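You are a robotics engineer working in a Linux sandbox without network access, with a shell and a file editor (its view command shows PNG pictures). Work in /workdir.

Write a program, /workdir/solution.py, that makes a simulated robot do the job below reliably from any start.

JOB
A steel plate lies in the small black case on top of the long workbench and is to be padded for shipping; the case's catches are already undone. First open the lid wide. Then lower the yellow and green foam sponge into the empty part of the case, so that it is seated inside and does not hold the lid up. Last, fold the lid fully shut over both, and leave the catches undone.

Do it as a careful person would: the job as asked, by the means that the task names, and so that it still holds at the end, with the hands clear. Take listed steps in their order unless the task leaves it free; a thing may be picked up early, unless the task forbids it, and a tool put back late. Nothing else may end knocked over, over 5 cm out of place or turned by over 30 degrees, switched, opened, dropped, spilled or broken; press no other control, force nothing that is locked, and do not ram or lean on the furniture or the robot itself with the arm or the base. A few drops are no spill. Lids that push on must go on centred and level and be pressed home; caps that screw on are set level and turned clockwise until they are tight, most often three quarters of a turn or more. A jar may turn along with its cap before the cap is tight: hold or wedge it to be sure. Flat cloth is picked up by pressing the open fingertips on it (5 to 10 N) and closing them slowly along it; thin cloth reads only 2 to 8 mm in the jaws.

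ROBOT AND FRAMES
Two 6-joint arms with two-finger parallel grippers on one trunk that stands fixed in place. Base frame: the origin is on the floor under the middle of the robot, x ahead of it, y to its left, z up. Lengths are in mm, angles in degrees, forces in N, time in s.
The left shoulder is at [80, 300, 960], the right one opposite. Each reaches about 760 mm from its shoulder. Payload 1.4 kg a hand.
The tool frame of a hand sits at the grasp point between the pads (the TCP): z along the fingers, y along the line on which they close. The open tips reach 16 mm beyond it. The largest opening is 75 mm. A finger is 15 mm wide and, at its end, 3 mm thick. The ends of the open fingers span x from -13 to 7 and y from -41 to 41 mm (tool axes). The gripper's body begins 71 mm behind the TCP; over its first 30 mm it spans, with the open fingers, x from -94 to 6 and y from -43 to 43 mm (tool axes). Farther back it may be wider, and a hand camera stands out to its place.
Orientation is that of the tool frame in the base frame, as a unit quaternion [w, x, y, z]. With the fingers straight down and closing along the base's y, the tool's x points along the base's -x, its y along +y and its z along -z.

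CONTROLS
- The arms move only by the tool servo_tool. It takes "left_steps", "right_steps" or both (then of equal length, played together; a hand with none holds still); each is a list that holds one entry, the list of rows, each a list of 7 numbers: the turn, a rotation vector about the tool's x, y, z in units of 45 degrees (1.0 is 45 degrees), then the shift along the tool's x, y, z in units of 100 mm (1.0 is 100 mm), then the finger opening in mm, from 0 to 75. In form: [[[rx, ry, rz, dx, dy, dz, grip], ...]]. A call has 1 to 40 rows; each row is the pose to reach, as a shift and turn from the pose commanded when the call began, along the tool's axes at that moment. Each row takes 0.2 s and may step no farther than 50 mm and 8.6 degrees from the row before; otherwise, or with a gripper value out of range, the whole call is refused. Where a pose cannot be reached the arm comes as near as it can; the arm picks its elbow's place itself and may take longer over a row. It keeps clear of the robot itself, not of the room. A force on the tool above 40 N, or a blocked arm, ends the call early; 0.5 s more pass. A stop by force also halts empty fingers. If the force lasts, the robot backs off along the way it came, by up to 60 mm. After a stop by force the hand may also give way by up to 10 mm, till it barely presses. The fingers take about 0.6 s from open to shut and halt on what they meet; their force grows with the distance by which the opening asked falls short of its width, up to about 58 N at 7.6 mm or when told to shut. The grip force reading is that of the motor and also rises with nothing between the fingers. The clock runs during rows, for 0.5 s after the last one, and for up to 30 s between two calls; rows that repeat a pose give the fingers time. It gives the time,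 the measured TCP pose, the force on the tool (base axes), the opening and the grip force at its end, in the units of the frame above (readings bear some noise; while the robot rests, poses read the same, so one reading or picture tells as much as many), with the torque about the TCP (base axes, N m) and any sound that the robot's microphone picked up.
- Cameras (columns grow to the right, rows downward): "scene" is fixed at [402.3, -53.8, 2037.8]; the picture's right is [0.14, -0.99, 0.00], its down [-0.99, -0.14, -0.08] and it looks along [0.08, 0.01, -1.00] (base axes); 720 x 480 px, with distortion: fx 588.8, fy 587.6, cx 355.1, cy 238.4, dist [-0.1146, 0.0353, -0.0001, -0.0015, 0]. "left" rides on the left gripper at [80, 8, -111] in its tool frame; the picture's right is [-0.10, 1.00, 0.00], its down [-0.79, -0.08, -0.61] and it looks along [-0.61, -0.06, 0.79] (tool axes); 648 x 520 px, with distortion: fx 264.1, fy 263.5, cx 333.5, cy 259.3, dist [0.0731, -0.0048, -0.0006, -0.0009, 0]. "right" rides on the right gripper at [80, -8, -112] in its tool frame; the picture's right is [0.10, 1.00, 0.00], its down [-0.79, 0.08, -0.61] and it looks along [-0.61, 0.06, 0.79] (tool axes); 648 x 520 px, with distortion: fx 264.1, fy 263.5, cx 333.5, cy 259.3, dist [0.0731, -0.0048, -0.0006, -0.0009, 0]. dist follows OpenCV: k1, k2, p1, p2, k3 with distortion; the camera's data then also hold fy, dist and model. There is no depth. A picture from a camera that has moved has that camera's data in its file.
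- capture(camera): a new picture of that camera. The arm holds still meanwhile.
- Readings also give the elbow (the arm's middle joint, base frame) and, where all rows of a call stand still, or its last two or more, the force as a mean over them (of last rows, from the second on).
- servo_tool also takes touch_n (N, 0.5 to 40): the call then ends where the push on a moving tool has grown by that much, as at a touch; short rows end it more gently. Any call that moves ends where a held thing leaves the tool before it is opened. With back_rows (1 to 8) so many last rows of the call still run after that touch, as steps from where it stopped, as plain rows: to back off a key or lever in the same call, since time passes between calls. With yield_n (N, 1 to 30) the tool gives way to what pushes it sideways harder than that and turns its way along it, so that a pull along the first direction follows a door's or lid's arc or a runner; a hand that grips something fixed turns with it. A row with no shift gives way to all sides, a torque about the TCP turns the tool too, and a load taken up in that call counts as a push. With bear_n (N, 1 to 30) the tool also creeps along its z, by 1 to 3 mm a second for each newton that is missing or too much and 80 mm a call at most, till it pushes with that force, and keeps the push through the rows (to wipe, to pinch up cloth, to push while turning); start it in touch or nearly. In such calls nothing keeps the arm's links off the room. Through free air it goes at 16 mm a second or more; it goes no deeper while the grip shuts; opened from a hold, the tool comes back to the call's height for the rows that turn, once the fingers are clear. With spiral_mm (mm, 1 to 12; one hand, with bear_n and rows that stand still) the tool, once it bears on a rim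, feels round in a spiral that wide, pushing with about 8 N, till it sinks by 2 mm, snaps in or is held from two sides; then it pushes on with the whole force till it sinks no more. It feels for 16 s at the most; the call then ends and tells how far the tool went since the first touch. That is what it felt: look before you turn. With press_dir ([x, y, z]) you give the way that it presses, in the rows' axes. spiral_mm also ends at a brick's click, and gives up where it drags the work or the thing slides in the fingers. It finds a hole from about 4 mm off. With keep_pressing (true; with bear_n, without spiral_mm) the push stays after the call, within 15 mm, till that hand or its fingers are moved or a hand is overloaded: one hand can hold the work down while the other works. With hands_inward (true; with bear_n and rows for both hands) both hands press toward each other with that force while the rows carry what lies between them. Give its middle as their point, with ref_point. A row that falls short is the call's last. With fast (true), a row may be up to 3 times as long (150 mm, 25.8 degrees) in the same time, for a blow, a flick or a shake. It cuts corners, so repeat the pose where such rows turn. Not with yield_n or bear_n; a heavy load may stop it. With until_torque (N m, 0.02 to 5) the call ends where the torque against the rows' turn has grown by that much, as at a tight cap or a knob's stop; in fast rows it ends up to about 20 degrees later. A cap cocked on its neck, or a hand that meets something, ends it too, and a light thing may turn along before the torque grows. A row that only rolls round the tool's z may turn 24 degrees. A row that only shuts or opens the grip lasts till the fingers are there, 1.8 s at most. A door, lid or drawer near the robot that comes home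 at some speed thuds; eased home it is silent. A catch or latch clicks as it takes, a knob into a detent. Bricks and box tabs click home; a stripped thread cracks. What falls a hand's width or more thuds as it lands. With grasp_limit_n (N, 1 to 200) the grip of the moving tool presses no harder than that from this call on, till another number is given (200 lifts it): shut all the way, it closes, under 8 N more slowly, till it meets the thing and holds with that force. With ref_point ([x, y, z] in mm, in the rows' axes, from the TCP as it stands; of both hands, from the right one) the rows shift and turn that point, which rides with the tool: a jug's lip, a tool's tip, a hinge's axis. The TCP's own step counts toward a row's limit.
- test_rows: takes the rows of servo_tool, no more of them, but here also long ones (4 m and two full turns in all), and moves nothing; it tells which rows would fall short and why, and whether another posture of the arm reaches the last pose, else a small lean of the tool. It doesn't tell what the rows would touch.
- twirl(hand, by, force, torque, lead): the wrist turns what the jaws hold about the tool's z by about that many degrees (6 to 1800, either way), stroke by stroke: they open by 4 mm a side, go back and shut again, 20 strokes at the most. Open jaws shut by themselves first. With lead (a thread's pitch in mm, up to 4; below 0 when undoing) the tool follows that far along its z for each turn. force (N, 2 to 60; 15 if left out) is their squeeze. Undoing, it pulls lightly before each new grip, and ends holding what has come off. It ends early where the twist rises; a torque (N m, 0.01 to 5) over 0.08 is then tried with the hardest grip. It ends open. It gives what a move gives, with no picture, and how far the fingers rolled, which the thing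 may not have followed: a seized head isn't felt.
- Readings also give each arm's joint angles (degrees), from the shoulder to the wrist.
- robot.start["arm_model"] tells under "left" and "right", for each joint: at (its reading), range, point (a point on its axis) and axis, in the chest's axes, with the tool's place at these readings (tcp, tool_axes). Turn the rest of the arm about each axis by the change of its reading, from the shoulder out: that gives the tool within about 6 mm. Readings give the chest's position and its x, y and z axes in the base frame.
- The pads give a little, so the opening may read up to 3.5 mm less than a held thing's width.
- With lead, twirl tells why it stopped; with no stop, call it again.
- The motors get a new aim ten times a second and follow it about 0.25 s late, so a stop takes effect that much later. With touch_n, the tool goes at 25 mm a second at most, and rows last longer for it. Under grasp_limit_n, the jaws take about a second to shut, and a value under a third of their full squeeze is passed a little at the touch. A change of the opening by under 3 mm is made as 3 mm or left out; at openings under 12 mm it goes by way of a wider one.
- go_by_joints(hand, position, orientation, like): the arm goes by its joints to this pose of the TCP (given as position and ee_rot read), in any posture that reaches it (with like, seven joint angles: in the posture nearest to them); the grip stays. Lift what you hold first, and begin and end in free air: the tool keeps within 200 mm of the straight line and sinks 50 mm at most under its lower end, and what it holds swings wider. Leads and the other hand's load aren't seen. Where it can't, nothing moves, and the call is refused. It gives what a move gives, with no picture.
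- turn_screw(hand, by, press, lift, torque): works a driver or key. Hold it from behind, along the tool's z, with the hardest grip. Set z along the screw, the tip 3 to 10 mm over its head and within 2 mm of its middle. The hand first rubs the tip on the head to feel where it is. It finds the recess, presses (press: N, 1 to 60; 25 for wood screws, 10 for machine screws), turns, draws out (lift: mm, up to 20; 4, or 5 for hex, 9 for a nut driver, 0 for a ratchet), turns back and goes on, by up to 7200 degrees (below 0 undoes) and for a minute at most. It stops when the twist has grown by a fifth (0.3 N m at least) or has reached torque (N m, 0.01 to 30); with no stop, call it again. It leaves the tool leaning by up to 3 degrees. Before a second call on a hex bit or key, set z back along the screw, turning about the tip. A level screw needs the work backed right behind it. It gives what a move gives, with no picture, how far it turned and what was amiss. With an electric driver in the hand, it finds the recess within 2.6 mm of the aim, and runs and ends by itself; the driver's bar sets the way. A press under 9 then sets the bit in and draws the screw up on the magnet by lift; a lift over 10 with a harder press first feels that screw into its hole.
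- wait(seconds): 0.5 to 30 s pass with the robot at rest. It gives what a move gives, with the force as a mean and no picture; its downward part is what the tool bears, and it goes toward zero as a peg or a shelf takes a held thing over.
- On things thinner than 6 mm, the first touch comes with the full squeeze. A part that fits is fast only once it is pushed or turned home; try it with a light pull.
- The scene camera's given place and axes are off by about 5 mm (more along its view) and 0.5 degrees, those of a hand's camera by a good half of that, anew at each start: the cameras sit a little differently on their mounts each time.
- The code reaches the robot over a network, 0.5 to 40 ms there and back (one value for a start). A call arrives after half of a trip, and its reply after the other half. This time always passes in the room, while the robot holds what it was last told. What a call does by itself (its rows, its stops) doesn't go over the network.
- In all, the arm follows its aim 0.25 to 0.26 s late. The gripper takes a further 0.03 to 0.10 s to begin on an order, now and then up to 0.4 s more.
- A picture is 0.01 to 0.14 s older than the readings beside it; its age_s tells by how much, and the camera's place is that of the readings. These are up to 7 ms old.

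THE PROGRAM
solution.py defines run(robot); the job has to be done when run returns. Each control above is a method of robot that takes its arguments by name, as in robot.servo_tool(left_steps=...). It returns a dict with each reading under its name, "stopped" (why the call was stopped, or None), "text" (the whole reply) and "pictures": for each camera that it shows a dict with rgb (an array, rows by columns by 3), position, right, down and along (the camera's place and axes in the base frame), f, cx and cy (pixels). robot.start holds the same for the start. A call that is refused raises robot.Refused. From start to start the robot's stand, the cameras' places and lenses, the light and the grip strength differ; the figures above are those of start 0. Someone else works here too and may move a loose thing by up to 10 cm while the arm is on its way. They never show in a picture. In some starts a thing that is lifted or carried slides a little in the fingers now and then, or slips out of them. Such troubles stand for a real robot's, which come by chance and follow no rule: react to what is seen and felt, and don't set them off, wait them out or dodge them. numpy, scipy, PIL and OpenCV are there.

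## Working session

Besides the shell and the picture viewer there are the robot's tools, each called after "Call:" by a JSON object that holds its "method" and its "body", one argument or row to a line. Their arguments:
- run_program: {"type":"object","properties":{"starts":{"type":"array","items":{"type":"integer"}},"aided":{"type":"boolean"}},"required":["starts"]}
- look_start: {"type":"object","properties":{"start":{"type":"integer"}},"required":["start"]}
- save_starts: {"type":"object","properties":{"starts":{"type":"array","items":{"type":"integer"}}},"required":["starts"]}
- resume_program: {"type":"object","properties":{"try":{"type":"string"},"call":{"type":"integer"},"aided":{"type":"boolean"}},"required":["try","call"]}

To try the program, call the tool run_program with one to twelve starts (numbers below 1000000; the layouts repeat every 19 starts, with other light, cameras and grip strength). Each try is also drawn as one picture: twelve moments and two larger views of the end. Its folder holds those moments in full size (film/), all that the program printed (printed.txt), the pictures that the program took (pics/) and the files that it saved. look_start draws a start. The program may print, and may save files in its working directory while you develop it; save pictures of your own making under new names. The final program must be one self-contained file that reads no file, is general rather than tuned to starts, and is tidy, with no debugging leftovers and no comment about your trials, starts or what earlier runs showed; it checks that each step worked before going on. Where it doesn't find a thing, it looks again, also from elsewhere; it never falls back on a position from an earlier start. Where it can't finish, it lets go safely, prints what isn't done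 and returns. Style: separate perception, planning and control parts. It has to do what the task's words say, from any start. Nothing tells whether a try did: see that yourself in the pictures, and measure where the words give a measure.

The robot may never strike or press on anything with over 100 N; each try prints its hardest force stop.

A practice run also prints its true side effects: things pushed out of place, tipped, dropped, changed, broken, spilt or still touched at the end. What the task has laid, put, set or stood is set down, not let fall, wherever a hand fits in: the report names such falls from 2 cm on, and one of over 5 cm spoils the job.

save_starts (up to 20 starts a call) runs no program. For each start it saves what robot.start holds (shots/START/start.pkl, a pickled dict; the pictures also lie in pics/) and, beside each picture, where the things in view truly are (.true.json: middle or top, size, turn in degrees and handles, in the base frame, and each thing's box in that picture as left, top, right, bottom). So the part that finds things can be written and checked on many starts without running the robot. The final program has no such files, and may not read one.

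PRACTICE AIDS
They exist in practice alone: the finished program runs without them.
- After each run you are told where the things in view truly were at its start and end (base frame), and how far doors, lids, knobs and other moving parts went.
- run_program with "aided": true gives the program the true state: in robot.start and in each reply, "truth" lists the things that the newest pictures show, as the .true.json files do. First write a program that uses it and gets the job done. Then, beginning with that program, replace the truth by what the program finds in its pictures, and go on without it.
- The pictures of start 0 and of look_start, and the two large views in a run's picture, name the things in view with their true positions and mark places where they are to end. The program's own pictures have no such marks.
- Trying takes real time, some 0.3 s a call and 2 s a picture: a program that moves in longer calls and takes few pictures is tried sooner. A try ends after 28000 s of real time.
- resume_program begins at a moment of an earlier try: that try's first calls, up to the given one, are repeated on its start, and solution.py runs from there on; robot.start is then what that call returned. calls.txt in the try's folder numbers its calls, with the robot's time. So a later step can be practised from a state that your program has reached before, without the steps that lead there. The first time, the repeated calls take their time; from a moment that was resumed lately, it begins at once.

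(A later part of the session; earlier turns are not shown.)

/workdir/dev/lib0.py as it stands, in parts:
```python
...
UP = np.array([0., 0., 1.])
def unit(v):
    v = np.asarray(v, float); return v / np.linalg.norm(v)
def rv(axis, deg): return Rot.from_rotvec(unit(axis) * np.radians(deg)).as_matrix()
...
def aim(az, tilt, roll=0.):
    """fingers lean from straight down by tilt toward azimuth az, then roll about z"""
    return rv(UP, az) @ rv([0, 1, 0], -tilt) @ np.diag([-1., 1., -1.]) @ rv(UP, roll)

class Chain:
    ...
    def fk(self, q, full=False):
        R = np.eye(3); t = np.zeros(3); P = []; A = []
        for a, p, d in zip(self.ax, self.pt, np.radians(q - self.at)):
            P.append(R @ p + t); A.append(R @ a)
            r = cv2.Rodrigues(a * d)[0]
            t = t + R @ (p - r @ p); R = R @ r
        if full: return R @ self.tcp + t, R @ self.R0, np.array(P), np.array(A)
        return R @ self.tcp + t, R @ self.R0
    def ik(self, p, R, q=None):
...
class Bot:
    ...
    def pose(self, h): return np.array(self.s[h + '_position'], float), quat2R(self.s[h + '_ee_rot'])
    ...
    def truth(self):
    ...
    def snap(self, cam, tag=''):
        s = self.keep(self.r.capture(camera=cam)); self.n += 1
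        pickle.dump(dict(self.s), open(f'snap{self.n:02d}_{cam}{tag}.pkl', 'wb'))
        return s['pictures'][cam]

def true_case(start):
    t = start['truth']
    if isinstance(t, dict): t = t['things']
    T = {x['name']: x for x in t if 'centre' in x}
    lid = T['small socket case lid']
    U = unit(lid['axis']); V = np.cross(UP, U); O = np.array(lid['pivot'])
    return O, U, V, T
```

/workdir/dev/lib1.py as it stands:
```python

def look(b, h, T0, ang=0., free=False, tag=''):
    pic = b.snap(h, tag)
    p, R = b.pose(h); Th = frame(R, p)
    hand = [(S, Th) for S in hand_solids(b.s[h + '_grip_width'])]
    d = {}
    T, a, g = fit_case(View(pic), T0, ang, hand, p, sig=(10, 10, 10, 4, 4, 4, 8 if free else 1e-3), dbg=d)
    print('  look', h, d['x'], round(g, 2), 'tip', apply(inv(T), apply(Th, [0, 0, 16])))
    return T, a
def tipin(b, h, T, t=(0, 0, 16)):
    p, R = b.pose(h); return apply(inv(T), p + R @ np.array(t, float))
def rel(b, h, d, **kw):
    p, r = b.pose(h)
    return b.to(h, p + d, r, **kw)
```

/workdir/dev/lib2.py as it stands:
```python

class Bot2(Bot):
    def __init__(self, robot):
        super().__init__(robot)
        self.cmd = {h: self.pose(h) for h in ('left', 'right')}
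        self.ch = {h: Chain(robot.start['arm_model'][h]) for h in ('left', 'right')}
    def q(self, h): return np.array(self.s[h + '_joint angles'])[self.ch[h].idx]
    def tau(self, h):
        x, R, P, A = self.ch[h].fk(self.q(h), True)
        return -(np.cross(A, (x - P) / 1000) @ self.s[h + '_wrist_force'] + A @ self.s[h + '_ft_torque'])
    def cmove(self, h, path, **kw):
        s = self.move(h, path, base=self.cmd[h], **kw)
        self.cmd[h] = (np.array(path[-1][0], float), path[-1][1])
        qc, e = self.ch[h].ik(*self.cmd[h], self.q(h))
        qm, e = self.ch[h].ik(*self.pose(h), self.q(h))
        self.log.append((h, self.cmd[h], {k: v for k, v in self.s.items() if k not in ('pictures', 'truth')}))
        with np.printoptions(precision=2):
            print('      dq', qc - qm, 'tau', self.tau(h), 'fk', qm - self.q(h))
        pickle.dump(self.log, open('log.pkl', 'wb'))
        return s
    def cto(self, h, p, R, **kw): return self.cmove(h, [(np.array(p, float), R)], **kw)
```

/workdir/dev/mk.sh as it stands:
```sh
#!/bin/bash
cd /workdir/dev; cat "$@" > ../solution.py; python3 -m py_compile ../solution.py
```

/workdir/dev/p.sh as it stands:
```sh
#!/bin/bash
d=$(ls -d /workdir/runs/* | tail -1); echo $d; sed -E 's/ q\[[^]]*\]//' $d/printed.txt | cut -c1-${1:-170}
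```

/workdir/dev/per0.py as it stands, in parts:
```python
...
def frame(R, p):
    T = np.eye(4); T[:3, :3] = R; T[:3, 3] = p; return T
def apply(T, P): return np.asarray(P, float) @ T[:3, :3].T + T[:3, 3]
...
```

```bash
cd /workdir; dev/p.sh | head -50
```

```text
/workdir/runs/008_start0
t1.4 left [ 306.   299.4 1006.9] err [-0.9 -1.  -3.1] [-0.   0.6 -0. ] F[-1.6, 0.7, -2.7] g75.0/0.0  lid=-0.0 case=[571.0, -53.0, 939.0],-152.0
      dq [-0.2  -0.26 -0.53  0.22  0.   -0.2 ] tau [ 0.13 -0.47 -0.84 -0.2  -0.08  0.07] fk [ 0.01  0.01 -0.04 -0.04 -0.04  0.02]
t2.7 right [ 307.8 -299.5 1005.4] err [ 0.8 -0.4 -4.6] [-0.1  0.8 -0.1] F[-2.1, 1.6, -3.8] g75.0/0.0  lid=-0.0 case=[571.0, -53.0, 939.0],-152.0
      dq [ 0.03 -0.81 -0.31  0.32 -0.12 -0.08] tau [-0.36 -0.72 -1.19 -0.28  0.23 -0.11] fk [ 0.01 -0.03  0.01 -0.02  0.06 -0.  ]
t7.8 right [ 357.6 -143.9 1069.2] err [-0.9 -0.9  1.2] [ 0.1  0.2 -0.2] F[0.5, 0.7, 0.0] g75.0/0.1  lid=-0.0 case=[571.0, -53.0, 939.0],-152.0
      dq [-0.16  0.4   0.3  -0.85 -0.37 -0.24] tau [-0.08 -0.06  0.12  0.07  0.06 -0.07] fk [ 0.09  0.01  0.03  0.11  0.19 -0.03]
t8.9 right [ 374.5 -105.7 1012.1] err [1.4 1.2 4.1] [ 0.1 -0.3  0.2] F[0.0, -1.9, 2.5] g75.0/0.1  lid=-0.0 case=[571.0, -53.0, 939.0],-152.0
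      dq [ 0.14  0.26  0.6  -0.5   0.28  0.28] tau [ 0.54  0.73  0.56  0.3  -0.3   0.18] fk [ 0.01  0.04  0.04 -0.11  0.09 -0.08]
t12.1 left [ 506.6   75.1 1061.3] err [1.8 3.9 3.3] [ 0.3 -0.5  0.5] F[-1.6, 0.5, -1.3] g0.0/44.4  lid=-0.0 case=[571.0, -53.0, 939.0],-152.0
      dq [ 0.34  0.06  0.66 -0.44 -0.46  0.18] tau [-0.09 -0.49 -0.68 -0.53 -0.06 -0.08] fk [ 0.01  0.06 -0.11  0.03  0.01 -0.02]
t13.0 left [ 504.2   76.3 1006.8] err [ 1.5  1.  -5.1] [0.7 0.7 0.2] F[9.8, -2.4, 4.1] g0.0/44.6  lid=-0.0 case=[571.0, -53.0, 939.0],-152.0
      dq [ 0.03 -1.    0.76 -0.66 -0.44  0.06] tau [ 1.17  1.38  3.18  2.47 -0.38  0.29] fk [-0.08  0.12 -0.2   0.2  -0.03 -0.08]
  look left [ 1.  -8.4  7.8 -2.1 -0.7  1.7 -0. ] 0.98 tip [  5.  272.8  28.9]
t15.0 left [512.7  52.3 999. ] err [0.3 1.  4.7] [ 0.  -0.2 -0.3] F[-1.7, 1.3, 0.7] g0.0/44.4  lid=-0.0 case=[571.0, -53.0, 939.0],-152.0
      dq [ 0.14 -0.06  1.14 -1.13  0.17  0.43] tau [ 0.12  0.34 -0.23 -0.44  0.05 -0.05] fk [ 0.02  0.08 -0.11  0.01  0.01  0.05]
[  0.7 238.5  28.7]
  look left [ 0.9 -8.8  7.4 -2.2 -0.4  0.9 -0. ] 0.9 tip [  1.8 247.3  22. ]
t17.0 left [516.5  38.3 980.6] err [-1.3  1.2  6.8] [-0.2 -0.3 -0.3] F[-1.0, 1.8, 0.9] g0.0/44.6  lid=-0.0 case=[571.0, -53.0, 939.0],-152.0
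      dq [ 0.13  0.65  0.38 -0.82  0.3   0.38] tau [ 0.48  0.49 -0.01 -0.24 -0.05  0.05] fk [ 0.   -0.04 -0.03 -0.03  0.03  0.  ]
[ -1.4 225.   11.2]
t18.3 left [521.3  37.5 979.2] err [-3.   3.4  1.3] [0.4 0.6 0.1] F[-3.9, 1.9, -0.1] g0.0/43.8  lid=-0.0 case=[571.0, -53.0, 939.0],-152.0
      dq [ 0.18  0.4   0.03 -1.22 -0.04  0.15] tau [-0.18  0.08 -0.88 -0.86  0.16 -0.09] fk [-0.05  0.    0.03 -0.02 -0.03  0.02]
[  2.6 221.9  10. ]
t19.6 left [524.   38.4 979.1] err [-6.7  7.2 -3.1] [1.2 1.9 0.4] F[-1.5, 2.2, 0.9] g0.0/45.0  lid=-0.0 case=[571.0, -53.0, 939.0],-152.0
      dq [ 0.31  0.4  -0.18 -2.5  -0.31  0.11] tau [ 0.55  0.44 -0.2  -0.42 -0.07  0.02] fk [ 0.02  0.01  0.03 -0.05 -0.07 -0.03]
[  5.5 221.4  10. ]
t21.0 left [528.9  40.5 978.3] err [-8.1 12.2 -8.5] [2.2 2.8 1.1] F[-7.3, 3.8, -1.3] g0.0/44.6  lid=-0.0 case=[571.0, -53.0, 939.0],-152.0
      dq [ 0.51  0.31 -0.47 -3.36 -1.04  0.13] tau [-0.18 -0.51 -2.17 -1.82  0.15 -0.12] fk [ 0.02  0.01  0.02 -0.09 -0.03 -0.06]
[ 11.1 220.9   9.4]
t22.4 left [532.4  42.1 978.4] err [-10.7  16.6 -13.2] [3.1 4.1 1.6] F[-7.0, 5.8, -1.1] g0.0/44.2  lid=-0.0 case=[571.0, -53.0, 939.0],-152.0
      dq [ 0.67  0.17 -0.39 -4.84 -1.53  0.16] tau [ 0.92 -0.45 -2.26 -1.96 -0.17 -0.14] fk [-0.03 -0.06  0.05 -0.11 -0.04  0.02]
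[ 15.1 220.6   9.6]
  look left [  1.6 -11.6   9.3  -2.6  -0.6   1.6  -0. ] 0.95 tip [ 16.1 231.7   0. ]
t23.4 left [533.4  42.8 983. ] err [ -9.8  17.3 -12.5] [3.2 3.9 1.8] F[-8.3, 5.4, -2.0] g0.0/44.1  lid=-0.0 case=[571.0, -53.0, 939.0],-152.0
      dq [ 0.71  0.19 -0.31 -4.82 -1.75  0.15] tau [ 0.39 -0.79 -2.7  -2.21  0.   -0.18] fk [ 0.02 -0.05  0.03 -0.02  0.07  0.03]
[ 16.4 220.7  10.3]
t24.3 left [534.1  43.1 986.2] err [ -9.2  17.7 -13.3] [3.2 3.8 1.8] F[-6.4, 5.5, -1.9] g0.0/44.8  lid=-0.0 case=[571.0, -53.0, 939.0],-152.0
      dq [ 0.79  0.19 -0.52 -4.51 -1.7   0.19] tau [ 0.92 -0.81 -2.36 -1.92 -0.17 -0.12] fk [-0.05 -0.01 -0.02 -0.01  0.03 -0.01]
[ 17.1 220.8   9.7]
t25.4 left [535.4  43.6 994. ] err [ -8.2  18.5 -13.3] [3.4 3.8 2. ] F[-1.6, 5.5, -0.4] g0.0/44.0  lid=-0.0 case=[571.0, -53.0, 939.0],-152.0
      dq [ 0.84 -0.03 -0.08 -4.86 -1.94  0.19] tau [ 2.16 -0.17 -0.93 -0.88 -0.59  0.06] fk [ 0.02  0.11 -0.13  0.11 -0.02  0.01]
[ 18.4 221.1   9.8]
t26.5 left [ 542.1   28.1 1012.7] err [-1.9  3.6 -2.4] [1.  0.9 0.3] F[-5.3, 2.7, -1.5] g0.0/44.5  lid=-0.0 case=[571.0, -53.0, 939.0],-152.0
      dq [ 0.08 -0.25  0.68 -1.79 -0.57  0.27] tau [-0.07 -0.61 -1.71 -1.48  0.02 -0.21] fk [-0.08  0.05 -0.06 -0.02 -0.16 -0.03]
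[ 16.  205.7  23. ]
t27.9 left [ 547.5   24.5 1029.7] err [2.6 1.4 3. ] [ 0.4 -0.6  0.2] F[-2.1, 1.0, -1.3] g0.0/44.6  lid=-0.0 case=[571.0, -53.0, 939.0],-152.0
      dq [ 0.07 -0.25  0.99 -0.49 -0.51  0.34] tau [-0.07 -0.46 -0.78 -0.55 -0.03  0.  ] fk [ 0.03  0.1  -0.12  0.14  0.04 -0.02]
[ 18.7 203.   30.3]
t29.2 left [ 547.4   23.3 1041.1] err [1.4 2.1 2.8] [ 0.3 -0.6  0.1] F[-5.9, 2.8, -3.8] g0.0/44.7  lid=-0.0 case=[571.0, -53.0, 939.0],-152.0
```

```bash
cd /workdir/dev && cat ../runs/008_start0/calls.txt | head -14; cat >> lib2.py <<'EOF'

KP = np.array([80, 80, 80, 10, 10, 10.]) * np.pi / 180
def loaded(b, h, p, R, F, c):
    ch = b.ch[h]
    q, e = ch.ik(p, R, b.q(h))
    x, r, P, A = ch.fk(q, True)
    tau = np.cross(A, (x + r @ c - P) / 1000) @ F
    return ch.fk(q + tau / KP)
def felt(b, h, c):
    ch = b.ch[h]
    qc, e = ch.ik(*b.cmd[h], b.q(h)); qm, e = ch.ik(*b.pose(h), b.q(h))
    x, r, P, A = ch.fk(qm, True)
    J = np.cross(A, (x + r @ c - P) / 1000)
    w = 1 / np.array([.3, .8, .8, .12, .08, .08])
    return np.linalg.lstsq(J * w[:, None], (qc - qm) * KP * w, rcond=None)[0]
def resumed(robot, run, t):
    st = pickle.load(open('/workdir/shots/0/start.pkl', 'rb'))
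    print('has model', 'arm_model' in robot.start)
    robot.start.setdefault('arm_model', st['arm_model'])
    b = Bot2(robot)
    for h, cmd, s in pickle.load(open(f'/workdir/runs/{run}/log.pkl', 'rb')):
        if s['t'] <= robot.start['t'] + .01: b.cmd[h] = cmd; b.log.append((h, cmd, s))
    return b
EOF
cat > e7.py <<'EOF'

def run(robot):
    b = resumed(robot, '008_start0', 0)
    O, U, V, _ = true_case(robot.start)
    T0 = frame(np.array([U, V, UP]).T, O)
    h = 'left'
    c = np.array([-12, 0, 16.])
    T, _ = look(b, h, T0)
    C = T[:3, :3]
    R = C @ aim(-90, 42)
    def go(a, N, L, x=[0, 221.5, 5]):
        Ra = C @ rv([1, 0, 0], a)
        b.cto(h, *loaded(b, h, T[:3, 3] + Ra @ x - R @ c, R, Ra @ [0, -N, L], c), step=4, hold=1)
        print('   a', a, 'N', N, 'L', L, 'tip', rv([1, 0, 0], -a) @ tipin(b, h, T, c), 'felt', C.T @ felt(b, h, c))
    go(0, 0, 0, [0, 224, 7])
    for N in (2, 4, 6, 7): go(0, N, 0)
    for L in (1, 2, 3): go(0, 7, L)
    for a in (1, 2, 4, 6, 9, 12): go(a, 7, 2.5)
    b.snap('left')
EOF
./mk.sh lib0.py per0.py lib1.py lib2.py e7.py
```

```text
1 1.4 s servo_tool
2 2.7 s servo_tool
3 7.8 s servo_tool
4 8.9 s servo_tool
5 12.1 s servo_tool
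6 13.0 s servo_tool
7 13.0 s capture
8 15.0 s servo_tool
9 15.0 s capture
10 17.0 s servo_tool
11 18.3 s servo_tool
12 19.6 s servo_tool
13 21.0 s servo_tool
14 22.4 s servo_tool
```

Call:
{"method": "resume_program", "body": {
  "try": "008_start0",
  "call": 9,
  "aided": true
}}

```text
start 0: the program ran to its end; ended at 32 s after 16 calls; force stops 0; side effects: none; picture: runs/009_start0/film.png
truly, at the start (base frame, mm): small socket case lid middle [580.0, -70.0, 969.0], turned to -0.0 degrees (shut 0.0, open 105.0); sponge middle [470.0, 140.0, 936.0]; oily rag middle [518.0, 280.0, 924.0], its own corners [[613.0, 382.0, 923.0], [417.0, 376.0, 925.0], [422.0, 179.0, 924.0], [619.0, 182.0, 923.0]], 100% lying open; small socket case right catch middle [428.0, 4.0, 953.0], turned to 80.0 degrees (shut 0.0, open 80.0); bench mat middle [492.0, -601.0, 920.0], its own corners [[624.0, -347.0, 923.0], [376.0, -347.0, 903.0], [377.0, -847.0, 892.0], [617.0, -848.0, 923.0]], 96% lying open; small socket case middle [571.0, -53.0, 939.0], turned -152.0 degrees; small socket case left catch middle [603.0, 97.0, 953.0], turned to 80.0 degrees (shut 0.0, open 80.0); steel plate middle [641.0, -38.0, 931.0], turned -62.0 degrees; nailer case left catch middle [546.0, -181.0, 540.0], turned to -0.0 degrees (shut 0.0, open 80.0); nailer case right catch middle [546.0, -459.0, 540.0], turned to -0.0 degrees (shut 0.0, open 80.0)
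truly, at the end (base frame, mm): small socket case lid middle [581.0, -73.0, 969.0], turned to -0.0 degrees (shut 0.0, open 105.0); sponge middle [470.0, 140.0, 936.0]; small socket case right catch middle [429.0, 0.0, 953.0], turned to 80.0 degrees (shut 0.0, open 80.0); small socket case middle [572.0, -56.0, 939.0], turned -152.0 degrees; small socket case left catch middle [603.0, 95.0, 953.0], turned to 80.0 degrees (shut 0.0, open 80.0); steel plate middle [642.0, -39.0, 931.0], turned -62.0 degrees; oily rag middle [518.0, 280.0, 924.0], its own corners [[613.0, 382.0, 923.0], [417.0, 376.0, 925.0], [422.0, 179.0, 924.0], [619.0, 182.0, 923.0]], 100% lying open; paper cut list middle [760.0, 310.0, 920.0], its own corners [[837.0, 469.0, 920.0], [625.0, 424.0, 920.0], [683.0, 151.0, 920.0], [895.0, 196.0, 920.0]], 100% lying open; degreaser spray can middle [938.0, 45.0, 1020.0], turned -19.0 degrees; degreaser spray can middle [939.0, -39.0, 1020.0], turned -114.0 degrees; marking spray can middle [939.0, 129.0, 1020.0], turned -155.0 degrees; fuel stabilizer bottle middle [941.0, -149.0, 1027.0], turned -111.0 degrees; sheathing tape roll middle [944.0, -30.0, 1201.0], turned -90.0 degrees
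truly, parts that move: small socket case lid turns from 0 (shut) to 105 (open) degrees: -0 at the start, -0 to -0 on the way, -0 at the end; small socket case right catch turns from 0 (shut) to 80 (open) degrees: 80 at the start, 80 to 80 on the way, 80 at the end; small socket case left catch turns from 0 (shut) to 80 (open) degrees: 80 at the start, 80 to 80 on the way, 80 at the end; nailer case left catch turns from 0 (shut) to 80 (open) degrees: -0 at the start, -0 to -0 on the way, -0 at the end; nailer case right catch turns from 0 (shut) to 80 (open) degrees: -0 at the start, -0 to -0 on the way, -0 at the end
case=[572.0, -54.0, 939.0],-152.0
      dq [ 1.41 -0.64 -1.69 -8.14 -3.7  -0.04] tau [ 2.17 -0.74 -2.   -1.65 -0.64 -0.04] fk [ 0.02 -0.05  0.04 -0.   -0.09 -0.09]
   a 0 N 7 L 3 tip [  2.6 218.8  12.2] felt [-0.3 -6.9  2.1]
t26.6 left [524.3  34.5 987. ] err [-13.4  32.  -32.7] [6.3 7.5 4. ] F[-5.7, 7.5, -2.1] g0.0/44.7 q[24.2, 32.6, 0.0, 69.0, 39.0, 65.1, -27.6]  lid=-0.0 case=[572.0, -55.0, 939.0],-152.0
      dq [ 1.4  -0.43 -1.23 -7.69 -3.67 -0.14] tau [ 2.05 -0.94 -2.49 -2.04 -0.64 -0.11] fk [ 0.04  0.01 -0.06  0.04  0.02  0.01]
   a 1 N 7 L 2.5 tip [  3.3 218.   13.8] felt [-0.3 -6.9  1.5]
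t27.5 left [525.4  35.  991.2] err [-12.   32.4 -31.3] [6.2 7.1 4.1] F[-6.1, 8.6, -1.7] g0.0/44.4 q[24.1, 32.5, 0.0, 68.3, 39.5, 65.1, -27.7]  lid=-0.0 case=[572.0, -55.0, 939.0],-152.0
      dq [ 1.49 -0.35 -1.23 -7.42 -3.73 -0.09] tau [ 2.47 -0.65 -2.43 -2.12 -0.68 -0.12] fk [ 0.07  0.15 -0.28  0.22  0.09  0.06]
   a 2 N 7 L 2.5 tip [  4.5 218.1  14.2] felt [-0.5 -6.9  1.3]
t28.6 left [ 531.3    8.2 1021.3] err [-5.6  5.6 -6.9] [1.6 1.9 0.6] F[-6.7, 3.1, -1.9] g0.0/44.7 q[25.6, 32.5, 0.0, 65.1, 36.5, 62.3, -27.7]  lid=-0.0 case=[572.0, -56.0, 939.0],-152.0
      dq [ 0.03  0.07 -0.14 -2.4  -0.84  0.05] tau [-0.37 -0.71 -2.08 -1.81  0.11 -0.3 ] fk [ 0.05  0.05 -0.16  0.17  0.05 -0.07]
   a 4 N 7 L 2.5 tip [ -4.9 193.1  39.6] felt [ 0.2 -1.5  0.9]
t29.7 left [ 536.9    4.  1034.7] err [0.3 1.6 1. ] [ 0.1 -0.4  0.3] F[-4.5, 2.2, -3.0] g0.0/43.8 q[25.7, 32.5, 0.0, 63.6, 35.6, 61.9, -27.7]  lid=-0.0 case=[572.0, -56.0, 939.0],-152.0
      dq [ 0.06  0.53 -0.76  0.59 -0.37  0.01] tau [-0.23 -1.2  -1.89 -1.31  0.03 -0.12] fk [-0.02  0.03 -0.2   0.11  0.04  0.  ]
   a 6 N 7 L 2.5 tip [ -2.3 189.   47.5] felt [-0.4  0.2 -0.1]
t31.1 left [ 536.4    3.6 1045.2] err [0.  1.9 3.3] [-0.1 -0.6  0.2] F[-5.7, 1.9, -2.6] g0.0/45.1 q[25.7, 33.3, 0.0, 59.6, 39.1, 61.9, -27.7]  lid=-0.0 case=[572.0, -56.0, 939.0],-152.0
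      dq [ 0.13  0.75 -0.73  0.54 -0.17  0.13] tau [-0.73 -0.81 -1.75 -1.39  0.25 -0.19] fk [ 0.02 -0.03  0.06 -0.1  -0.03 -0.04]
   a 9 N 7 L 2.5 tip [ -3.1 192.4  47.9] felt [-0.2 -0.3 -0.7]
t32.4 left [ 536.8    1.8 1053.9] err [0.3 1.4 4. ] [-0.2 -0.6  0.2] F[-5.9, 3.4, -3.8] g0.0/44.3 q[25.9, 34.7, 0.0, 55.2, 42.5, 62.0, -27.5]  lid=-0.0 case=[572.0, -56.0, 939.0],-152.0
      dq [ 0.11  0.63 -0.43  0.45 -0.1  -0.  ] tau [-0.16 -1.36 -2.27 -1.75  0.08 -0.13] fk [-0.02  0.06 -0.19  0.08 -0.04 -0.  ]
   a 12 N 7 L 2.5 tip [ -3.7 194.3  46.5] felt [-0.1 -0.4 -0.7]
```

```bash
cd /workdir; dev/p.sh | sed -E 's/err.*\] F/F/; s/tau.*//'
```

```text
/workdir/runs/009_start0
has model True
  look left [ 1.1 -8.9  7.6 -2.2 -0.4  1.  -0. ] 0.92 tip [  1.6 247.6  21.6]
t17.0 left [518.8  39.3 981.9] F[-2.7, 2.1, -0.3] g0.0/44.7  lid=-0.0 case=[571.0, -53.0, 939.0],-152.0
      dq [ 0.09  0.69 -0.15  0.08 -0.16  0.07] 
   a 0 N 0 L 0 tip [  0.9 224.8  12.4] felt [-0.  -0.7 -1. ]
t18.6 left [519.4  35.9 979.2] F[-0.1, 2.6, 2.1] g0.0/44.3  lid=-0.0 case=[571.0, -53.0, 939.0],-152.0
      dq [ 0.45  0.6  -0.5  -1.81 -0.66 -0.01] 
   a 0 N 2 L 0 tip [ -0.3 221.7   9.6] felt [ 0.1 -2.5 -1. ]
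t19.9 left [519.6  35.5 978.9] F[-4.3, 3.8, -0.5] g0.0/44.3  lid=-0.0 case=[571.0, -53.0, 939.0],-152.0
      dq [ 0.81  0.49 -0.68 -3.81 -1.45  0.12] 
   a 0 N 4 L 0 tip [ -0.4 221.2   9.3] felt [ 0.1 -4.4 -0.9]
t21.2 left [520.   34.9 979.4] F[-8.2, 8.1, -2.4] g0.0/45.0  lid=-0.0 case=[571.0, -53.0, 939.0],-152.0
      dq [ 1.16  0.4  -0.75 -5.83 -2.3   0.16] 
   a 0 N 6 L 0 tip [ -0.3 220.5   9.8] felt [ 0.1 -6.3 -0.7]
t22.3 left [520.8  34.8 979.6] F[-1.7, 6.4, 1.0] g0.0/44.8  lid=-0.0 case=[571.0, -53.0, 939.0],-152.0
      dq [ 1.29  0.37 -0.83 -6.67 -3.05 -0.1 ] 
   a 0 N 7 L 0 tip [  0.4 220.   10. ] felt [-0.1 -7.  -0.3]
t23.4 left [521.   34.8 980.5] F[-7.1, 7.3, -2.2] g0.0/44.3  lid=-0.0 case=[571.0, -53.0, 939.0],-152.0
      dq [ 1.3  -0.07 -0.8  -7.64 -3.24  0.07] 
   a 0 N 7 L 1 tip [  0.6 219.9  10.9] felt [ 0.  -7.2  0.5]
t24.5 left [522.1  34.7 980.6] F[-1.2, 5.2, -0.3] g0.0/44.4  lid=-0.0 case=[571.0, -54.0, 939.0],-152.0
      dq [ 1.34 -0.34 -1.39 -7.7  -3.54 -0.19] 
   a 0 N 7 L 2 tip [  1.6 219.2  11.1] felt [-0.2 -6.9  1.4]
t25.7 left [523.2  34.9 981.6] F[-4.1, 7.0, -1.5] g0.0/44.5  lid=-0.0 case=[572.0, -54.0, 939.0],-152.0
      dq [ 1.41 -0.64 -1.69 -8.14 -3.7  -0.04] 
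   a 0 N 7 L 3 tip [  2.6 218.8  12.2] felt [-0.3 -6.9  2.1]
t26.6 left [524.3  34.5 987. ] F[-5.7, 7.5, -2.1] g0.0/44.7  lid=-0.0 case=[572.0, -55.0, 939.0],-152.0
      dq [ 1.4  -0.43 -1.23 -7.69 -3.67 -0.14] 
   a 1 N 7 L 2.5 tip [  3.3 218.   13.8] felt [-0.3 -6.9  1.5]
t27.5 left [525.4  35.  991.2] F[-6.1, 8.6, -1.7] g0.0/44.4  lid=-0.0 case=[572.0, -55.0, 939.0],-152.0
      dq [ 1.49 -0.35 -1.23 -7.42 -3.73 -0.09] 
   a 2 N 7 L 2.5 tip [  4.5 218.1  14.2] felt [-0.5 -6.9  1.3]
t28.6 left [ 531.3    8.2 1021.3] F[-6.7, 3.1, -1.9] g0.0/44.7  lid=-0.0 case=[572.0, -56.0, 939.0],-152.0
      dq [ 0.03  0.07 -0.14 -2.4  -0.84  0.05] 
   a 4 N 7 L 2.5 tip [ -4.9 193.1  39.6] felt [ 0.2 -1.5  0.9]
t29.7 left [ 536.9    4.  1034.7] F[-4.5, 2.2, -3.0] g0.0/43.8  lid=-0.0 case=[572.0, -56.0, 939.0],-152.0
      dq [ 0.06  0.53 -0.76  0.59 -0.37  0.01] 
   a 6 N 7 L 2.5 tip [ -2.3 189.   47.5] felt [-0.4  0.2 -0.1]
t31.1 left [ 536.4    3.6 1045.2] F[-5.7, 1.9, -2.6] g0.0/45.1  lid=-0.0 case=[572.0, -56.0, 939.0],-152.0
      dq [ 0.13  0.75 -0.73  0.54 -0.17  0.13] 
   a 9 N 7 L 2.5 tip [ -3.1 192.4  47.9] felt [-0.2 -0.3 -0.7]
t32.4 left [ 536.8    1.8 1053.9] F[-5.9, 3.4, -3.8] g0.0/44.3  lid=-0.0 case=[572.0, -56.0, 939.0],-152.0
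      dq [ 0.11  0.63 -0.43  0.45 -0.1  -0.  ] 
   a 12 N 7 L 2.5 tip [ -3.7 194.3  46.5] felt [-0.1 -0.4 -0.7]
```

```bash
cd /workdir/dev && cat > t3.py <<'EOF'
from lib0 import *
s=pickle.load(open('../shots/0/start.pkl','rb'))
ch={h:Chain(s['arm_model'][h]) for h in ('left','right')}
U=unit([.883,.469,0]);V=np.cross(UP,U)
for O in ([632,-167,958],[632,-217,958],[582,-117,958]):
    O=np.array(O,float);print(O)
    for roll in (90,-90):
      for tilt in (35,45,60):
        print(' L front',roll,tilt,*ch['left'].ik(O+220*V+30*UP,aim(-62,tilt,roll)))
print(aim(-90,45,90))
EOF
python3 t3.py; cat > e8.py <<'EOF'

def run(robot):
    b = resumed(robot, '008_start0', 0)
    O, U, V, _ = true_case(robot.start)
    T0 = frame(np.array([U, V, UP]).T, O)
    h = 'left'
    g = 50
    c = np.array([-3, g / 2, 16.])
    R = T0[:3, :3] @ aim(-90, 48, -90)
    b.cto(h, apply(T0, [0, 270, 80]) - R @ c, R, grip=g)
    T, _ = look(b, h, T0)
    R = T[:3, :3] @ aim(-90, 48, -90)
    b.cto(h, apply(T, [0, 240, 25]) - R @ c, R, step=8)
    T, _ = look(b, h, T0)
    C = T[:3, :3]
    R = C @ aim(-90, 48, -90)
    def go(a, N, L, x=[0, 221.5, 5]):
        Ra = C @ rv([1, 0, 0], a)
        b.cto(h, *loaded(b, h, T[:3, 3] + Ra @ x - R @ c, R, Ra @ [0, -N, L], c), step=4, hold=1)
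        print('   a', a, 'N', N, 'L', L, 'tip', rv([1, 0, 0], -a) @ tipin(b, h, T, c), 'felt', C.T @ felt(b, h, c))
    go(0, 0, 0, [0, 224, 7])
    for N in (2, 4, 6): go(0, N, 0)
    for L in (1, 2, 3, 4): go(0, 6, L)
    for a in (1, 2, 4, 6, 9, 12, 15): go(a, 6, 3.5)
    look(b, h, T0, 15, True); look(b, 'right', T0, 15, True); b.snap('scene')
    for N in (5, 4, 3.5, 3, 2.5, 2, 1.5): go(15, N, 3)
EOF
./mk.sh lib0.py per0.py lib1.py lib2.py e8.py
```

```text
[ 632. -167.  958.]
 L front 90 35 [  28.5   29.2   75.    45.5   71.5 -118. ] 1.6506931054712461
 L front 90 45 [  26.8   23.2   89.6   27.9   66.  -116.5] 0.0003675524804659752
 L front 90 60 [  24.6   18.8  107.1    0.1   58.3 -110.9] 0.00010145553466603405
 L front -90 35 [19.9 46.1 46.9 59.5 67.4 53.5] 0.0009263455775518772
 L front -90 45 [18.2 37.5 67.2 39.5 60.7 55.8] 0.00011456875103552578
 L front -90 60 [15.9 31.3 87.8 10.7 51.4 62.5] 0.038491477952290964
[ 632. -217.  958.]
 L front 90 35 [  33.9   35.6   65.3   47.4   74.3 -113.6] 0.0009610276349523693
 L front 90 45 [  32.6   28.5   82.2   28.2   69.7 -111.7] 0.0003214020757394596
 L front 90 60 [  30.8   23.4  101.1   -0.6   63.4 -106.8] 0.00016343439786982122
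 L front -90 35 [25.2 54.3 32.2 64.2 69.9 58.5] 0.008052924843651776
 L front -90 45 [23.7 41.8 60.3 39.7 64.  60.8] 0.002760300783417895
 L front -90 60 [21.7 34.6 83.3  9.3 55.9 67. ] 8.39935703216121e-05
[ 582. -117.  958.]
 L front 90 35 [  25.4   14.1   95.9   40.7   70.  -118. ] 11.801889841005162
 L front 90 45 [  23.3    9.2  107.5   25.3   63.7 -118. ] 5.604725318548243
 L front 90 60 [  20.4    5.7  123.    -1.    54.9 -113.9] 4.410398300167425e-05
 L front -90 35 [15.9 28.2 76.  49.9 65.6 49.6] 0.0016850519519436417
 L front -90 45 [13.7 23.1 88.8 34.5 58.1 51.6] 0.008782334390348054
 L front -90 60 [ 10.9  19.1 105.1   8.4  47.6  58.2] 0.00027752652828490107
[[ 1.   0.   0. ]
 [ 0.  -0.7 -0.7]
 [-0.   0.7 -0.7]]
```

Call:
{"method": "resume_program", "body": {
  "try": "008_start0",
  "call": 5,
  "aided": true
}}

```text
start 0: the program ran to its end; ended at 44 s after 29 calls; force stops 0; side effects: none; picture: runs/010_start0/film.png
truly, at the start (base frame, mm): small socket case lid middle [580.0, -70.0, 969.0], turned to -0.0 degrees (shut 0.0, open 105.0); sponge middle [470.0, 140.0, 936.0]; oily rag middle [518.0, 280.0, 924.0], its own corners [[613.0, 382.0, 923.0], [417.0, 376.0, 925.0], [422.0, 179.0, 924.0], [619.0, 182.0, 923.0]], 100% lying open; small socket case right catch middle [428.0, 4.0, 953.0], turned to 80.0 degrees (shut 0.0, open 80.0); bench mat middle [492.0, -601.0, 920.0], its own corners [[624.0, -347.0, 923.0], [376.0, -347.0, 903.0], [377.0, -847.0, 892.0], [617.0, -848.0, 923.0]], 96% lying open; small socket case middle [571.0, -53.0, 939.0], turned -152.0 degrees; small socket case left catch middle [603.0, 97.0, 953.0], turned to 80.0 degrees (shut 0.0, open 80.0); steel plate middle [641.0,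 -38.0, 931.0], turned -62.0 degrees; nailer case left catch middle [546.0, -181.0, 540.0], turned to -0.0 degrees (shut 0.0, open 80.0); nailer case right catch middle [546.0, -459.0, 540.0], turned to -0.0 degrees (shut 0.0, open 80.0)
truly, at the end (base frame, mm): small socket case lid middle [581.0, -71.0, 969.0], turned to -0.0 degrees (shut 0.0, open 105.0); sponge middle [470.0, 140.0, 936.0]; small socket case right catch middle [429.0, 2.0, 953.0], turned to 80.0 degrees (shut 0.0, open 80.0); small socket case middle [572.0, -55.0, 939.0], turned -152.0 degrees; small socket case left catch middle [603.0, 96.0, 953.0], turned to 80.0 degrees (shut 0.0, open 80.0); oily rag middle [518.0, 280.0, 924.0], its own corners [[613.0, 382.0, 923.0], [417.0, 376.0, 925.0], [422.0, 179.0, 924.0], [619.0, 182.0, 923.0]], 100% lying open; degreaser spray can middle [938.0, 45.0, 1020.0], turned -19.0 degrees; degreaser spray can middle [939.0, -39.0, 1020.0], turned -114.0 degrees; paper cut list middle [760.0, 310.0, 920.0], its own corners [[837.0, 469.0, 920.0], [625.0, 424.0, 920.0], [683.0, 151.0, 920.0], [895.0, 196.0, 920.0]], 100% lying open; marking spray can middle [939.0, 129.0, 1020.0], turned -155.0 degrees; sheathing tape roll middle [944.0, -30.0, 1201.0], turned -90.0 degrees; fuel stabilizer bottle middle [941.0, -149.0, 1027.0], turned -111.0 degrees
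truly, parts that move: small socket case lid turns from 0 (shut) to 105 (open) degrees: -0 at the start, -0 to -0 on the way, -0 at the end; small socket case right catch turns from 0 (shut) to 80 (open) degrees: 80 at the start, 80 to 80 on the way, 80 at the end; small socket case left catch turns from 0 (shut) to 80 (open) degrees: 80 at the start, 80 to 80 on the way, 80 at the end; nailer case left catch turns from 0 (shut) to 80 (open) degrees: -0 at the start, -0 to -0 on the way, -0 at the end; nailer case right catch turns from 0 (shut) to 80 (open) degrees: -0 at the start, -0 to -0 on the way, -0 at the end
se=[572.0, -55.0, 939.0],-152.0
      dq [ 0.04  0.79 -0.47  0.54  0.24  0.02] tau [-0.55 -0.04 -0.49 -0.46  0.23  0.1 ] fk [-0.01 -0.06  0.14 -0.13  0.06 -0.05]
   a 15 N 5 L 3 tip [ -4.4 208.3  40.1] felt [-0.  -0.2 -0.8]
t39.0 left [ 536.5   -2.9 1089.7] err [-1.7 -1.   4.7] [-0.3 -0.4 -0.2] F[-11.0, 2.9, -4.6] g50.3/0.0 q[19.7, 36.9, 0.0, 52.8, 42.2, 56.0, 61.0]  lid=-0.0 case=[572.0, -55.0, 939.0],-152.0
      dq [-0.13  0.45  0.03  0.05  0.11 -0.08] tau [-1.97 -0.88 -2.55 -2.11  0.83  0.37] fk [-0.04  0.06 -0.16  0.1  -0.08 -0.06]
   a 15 N 4 L 3 tip [ -4.8 209.6  38.1] felt [ 0.2  0.1 -0.2]
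t39.9 left [ 536.6   -2.3 1089.2] err [-1.4 -1.6  4.6] [-0.3 -0.6 -0.2] F[2.3, -0.2, 1.8] g50.3/0.1 q[19.6, 36.9, 0.0, 52.8, 42.3, 56.0, 61.0]  lid=-0.0 case=[572.0, -55.0, 939.0],-152.0
      dq [-0.18  0.45 -0.08  0.35  0.08 -0.14] tau [ 0.57  0.64  0.83  0.53 -0.1  -0.09] fk [ 0.02  0.02 -0.04  0.03  0.   -0.05]
   a 15 N 3.5 L 3 tip [ -4.4 210.1  37.5] felt [ 0.1  0.5 -0.1]
t40.9 left [ 536.3   -1.1 1086.5] err [-1.4 -1.7  2.2] [-0.3 -0.3 -0.3] F[-4.3, 0.7, -1.2] g50.3/0.0 q[19.5, 36.9, 0.0, 53.1, 42.5, 55.9, 60.8]  lid=-0.0 case=[572.0, -55.0, 939.0],-152.0
      dq [-0.17  0.31 -0.28  0.38  0.19 -0.09] tau [-0.97 -0.09 -0.81 -0.77  0.39  0.11] fk [ 0.01  0.1  -0.14  0.12  0.06  0.04]
   a 15 N 3 L 3 tip [ -4.3 210.8  34.5] felt [ 0.1  0.5 -0.1]
t41.8 left [ 536.5   -0.8 1086.2] err [-0.9 -2.6  2.2] [-0.3 -0.6 -0.3] F[-0.9, -0.2, -0.9] g50.3/0.0 q[19.5, 36.9, 0.0, 53.1, 42.6, 56.1, 60.8]  lid=-0.0 case=[572.0, -55.0, 939.0],-152.0
      dq [-0.27  0.28 -0.33  0.71  0.11 -0.07] tau [-0.4  -0.32 -0.34 -0.17  0.08  0.08] fk [ 0.    0.06 -0.08  0.   -0.   -0.03]
   a 15 N 2.5 L 3 tip [ -3.9 211.   34.2] felt [0.1 1.1 0.1]
t42.7 left [ 536.6    0.3 1084.3] err [-0.6 -2.8  0.6] [-0.4 -0.5 -0.3] F[2.9, -1.2, 1.2] g50.3/0.1 q[19.4, 36.9, 0.0, 53.3, 42.6, 56.1, 60.8]  lid=-0.0 case=[572.0, -55.0, 939.0],-152.0
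      dq [-0.25  0.36 -0.9   1.28  0.15 -0.19] tau [ 0.28  0.21  0.69  0.58 -0.14 -0.11] fk [-0.01 -0.08  0.3  -0.25  0.02  0.04]
   a 15 N 2 L 3 tip [ -3.3 211.5  32.1] felt [-0.1  1.4  0.1]
t43.6 left [ 536.4    0.6 1083.9] err [-0.5 -3.7  0.5] [-0.4 -0.5 -0.2] F[3.1, -1.5, 1.9] g50.3/0.0 q[19.4, 36.9, 0.0, 53.3, 42.8, 56.2, 60.8]  lid=-0.0 case=[572.0, -55.0, 939.0],-152.0
      dq [-0.37  0.21 -0.64  1.15  0.02 -0.29] tau [ 0.2   0.61  1.03  0.77 -0.08 -0.13] fk [0.01 0.01 0.05 0.01 0.11 0.08]
   a 15 N 1.5 L 3 tip [ -3.4 211.9  31.6] felt [-0.   1.8  0.4]
```

```bash
cd /workdir; dev/p.sh | sed -E 's/err.*\] F/F/; s/tau.*//' | grep -v dq | head -36
```

```text
/workdir/runs/010_start0
has model True
t15.8 left [ 504.9   63.9 1061.6] F[10.0, -2.5, 4.4] g50.3/0.0  lid=-0.0 case=[571.0, -53.0, 939.0],-152.0
  look left [ 3.8 -0.9  9.  -2.  -0.6  1.5  0. ] 0.95 tip [ -6.4 255.2  83.4]
t18.0 left [ 522.4   38.3 1028.5] F[1.3, 1.2, 2.9] g50.3/0.0  lid=-0.0 case=[571.0, -53.0, 939.0],-152.0
  look left [ 2.7 -2.3  9.5 -2.3 -0.4  0.5  0. ] 0.96 tip [ -0.8 224.5  50.4]
t20.2 left [ 528.4   23.2 1006.4] F[-5.6, 1.2, -0.8] g50.3/0.0  lid=-0.0 case=[571.0, -53.0, 939.0],-152.0
   a 0 N 0 L 0 tip [  0.3 226.    9.1] felt [-0.  -0.9 -0.5]
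t21.6 left [ 530.6   19.1 1008.5] F[-3.5, 2.9, 0.2] g50.4/1.1  lid=-0.0 case=[571.0, -53.0, 939.0],-152.0
   a 0 N 2 L 0 tip [  0.4 221.   11. ] felt [ 0.1 -2.6 -0.6]
t22.9 left [ 530.7   18.6 1008.3] F[-5.3, 4.5, 0.1] g50.5/1.1  lid=-0.0 case=[571.0, -53.0, 939.0],-152.0
   a 0 N 4 L 0 tip [  0.3 220.4  10.8] felt [-0.  -4.2 -0.5]
t24.2 left [ 530.7   18.2 1008. ] F[-8.1, 5.9, -2.3] g50.6/1.7  lid=-0.0 case=[571.0, -53.0, 939.0],-152.0
   a 0 N 6 L 0 tip [  0.1 220.1  10.5] felt [-0.  -5.9 -0.3]
t25.3 left [ 530.8   18.1 1008.5] F[-4.1, 5.6, -0.1] g50.6/1.9  lid=-0.0 case=[571.0, -53.0, 939.0],-152.0
   a 0 N 6 L 1 tip [  0.1 219.9  10.9] felt [-0.1 -5.8  0.5]
t26.4 left [ 530.6   18.1 1009.5] F[-9.6, 6.7, -2.3] g50.6/2.4  lid=-0.0 case=[571.0, -53.0, 939.0],-152.0
   a 0 N 6 L 2 tip [ -0.1 219.8  11.9] felt [-0.  -6.1  1.1]
t27.6 left [ 532.3   18.7 1011.4] F[-1.2, 4.6, 0.6] g50.8/2.7  lid=-0.0 case=[571.0, -53.0, 939.0],-152.0
   a 0 N 6 L 3 tip [  1.7 219.3  13.8] felt [-0.1 -6.5  1.6]
t28.7 left [ 533.    18.8 1014.8] F[-8.4, 7.0, -3.2] g50.8/2.6  lid=-0.0 case=[571.0, -54.0, 939.0],-152.0
   a 0 N 6 L 4 tip [  2.4 218.7  17.2] felt [-0.2 -6.6  2.2]
t29.6 left [ 533.2   18.9 1015.3] F[-5.2, 7.0, -1.4] g50.8/2.4  lid=-0.0 case=[571.0, -54.0, 939.0],-152.0
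   a 1 N 6 L 3.5 tip [  2.6 218.8  13.9] felt [-0.5 -6.   1.5]
t30.5 left [ 533.9   18.7 1019.5] F[-4.7, 6.5, -2.9] g50.8/1.7  lid=-0.0 case=[572.0, -55.0, 939.0],-152.0
   a 2 N 6 L 3.5 tip [  3.1 218.5  14.2] felt [-0.5 -6.   1.5]
t31.7 left [ 536.2   -1.  1050.6] F[-2.6, -0.1, -1.2] g50.3/0.2  lid=-0.0 case=[572.0, -55.0, 939.0],-152.0
   a 4 N 6 L 3.5 tip [ -3.2 198.7  38.3] felt [-0.  -0.2  1.4]
t32.8 left [ 538.    -2.6 1061.2] F[-2.7, 1.0, -1.7] g50.3/0.0  lid=-0.0 case=[572.0, -55.0, 939.0],-152.0
   a 6 N 6 L 3.5 tip [ -2.3 197.8  42.2] felt [-0.3  0.6  0.6]
t34.1 left [ 537.2   -3.3 1071.9] F[-7.6, 3.1, -2.8] g50.3/0.0  lid=-0.0 case=[572.0, -55.0, 939.0],-152.0
   a 9 N 6 L 3.5 tip [ -3.4 200.7  42.4] felt [-0.6  1.   0.1]
t35.4 left [ 538.1   -3.8 1084.9] F[-6.1, 1.8, -2.3] g50.3/0.0  lid=-0.0 case=[572.0, -55.0, 939.0],-152.0
   a 12 N 6 L 3.5 tip [ -3.1 203.9  44.8] felt [-0.5  0.2 -0.7]
t36.7 left [ 538.1   -6.5 1094. ] F[-8.0, 2.6, -4.0] g50.3/0.0  lid=-0.0 case=[572.0, -55.0, 939.0],-152.0
   a 15 N 6 L 3.5 tip [ -4.7 206.   43.4] felt [-0.1 -0.4 -0.5]
```

```bash
cd /workdir/dev && head -11 ../runs/010_start0/calls.txt | tail -6; cat > e9.py <<'EOF'

def run(robot):
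    b = resumed(robot, '010_start0', 0)
    O, U, V, _ = true_case(robot.start)
    T0 = frame(np.array([U, V, UP]).T, O)
    h = 'left'
    g = 50
    c = np.array([-3, g / 2, 16.])
    T, _ = look(b, h, T0)
    C = T[:3, :3]
    R = C @ aim(-90, 55, -90)
    def go(a, N, L, x=[0, 221.5, 5]):
        Ra = C @ rv([1, 0, 0], a)
        b.cto(h, *loaded(b, h, T[:3, 3] + Ra @ x - R @ c, R, Ra @ [0, -N, L], c), step=4, hold=1)
        print('   z', x[2], 'N', N, 'L', L, 'tip', rv([1, 0, 0], -a) @ tipin(b, h, T, c), 'felt', C.T @ felt(b, h, c), b.truth()[:9])
    go(0, 0, 0, [0, 223, -10])
    for N in (2, 4, 5): go(0, N, 0, [0, 220, -10])
    b.snap('left')
    for z in range(-10, 26, 2): go(0, 5, 1.5, [0, 220, z])
    b.snap('left')
EOF
./mk.sh lib0.py per0.py lib1.py lib2.py e9.py
```

```text
6 15.8 s servo_tool
7 15.8 s capture
8 18.0 s servo_tool
9 18.0 s capture
10 20.2 s servo_tool
11 21.6 s servo_tool
```

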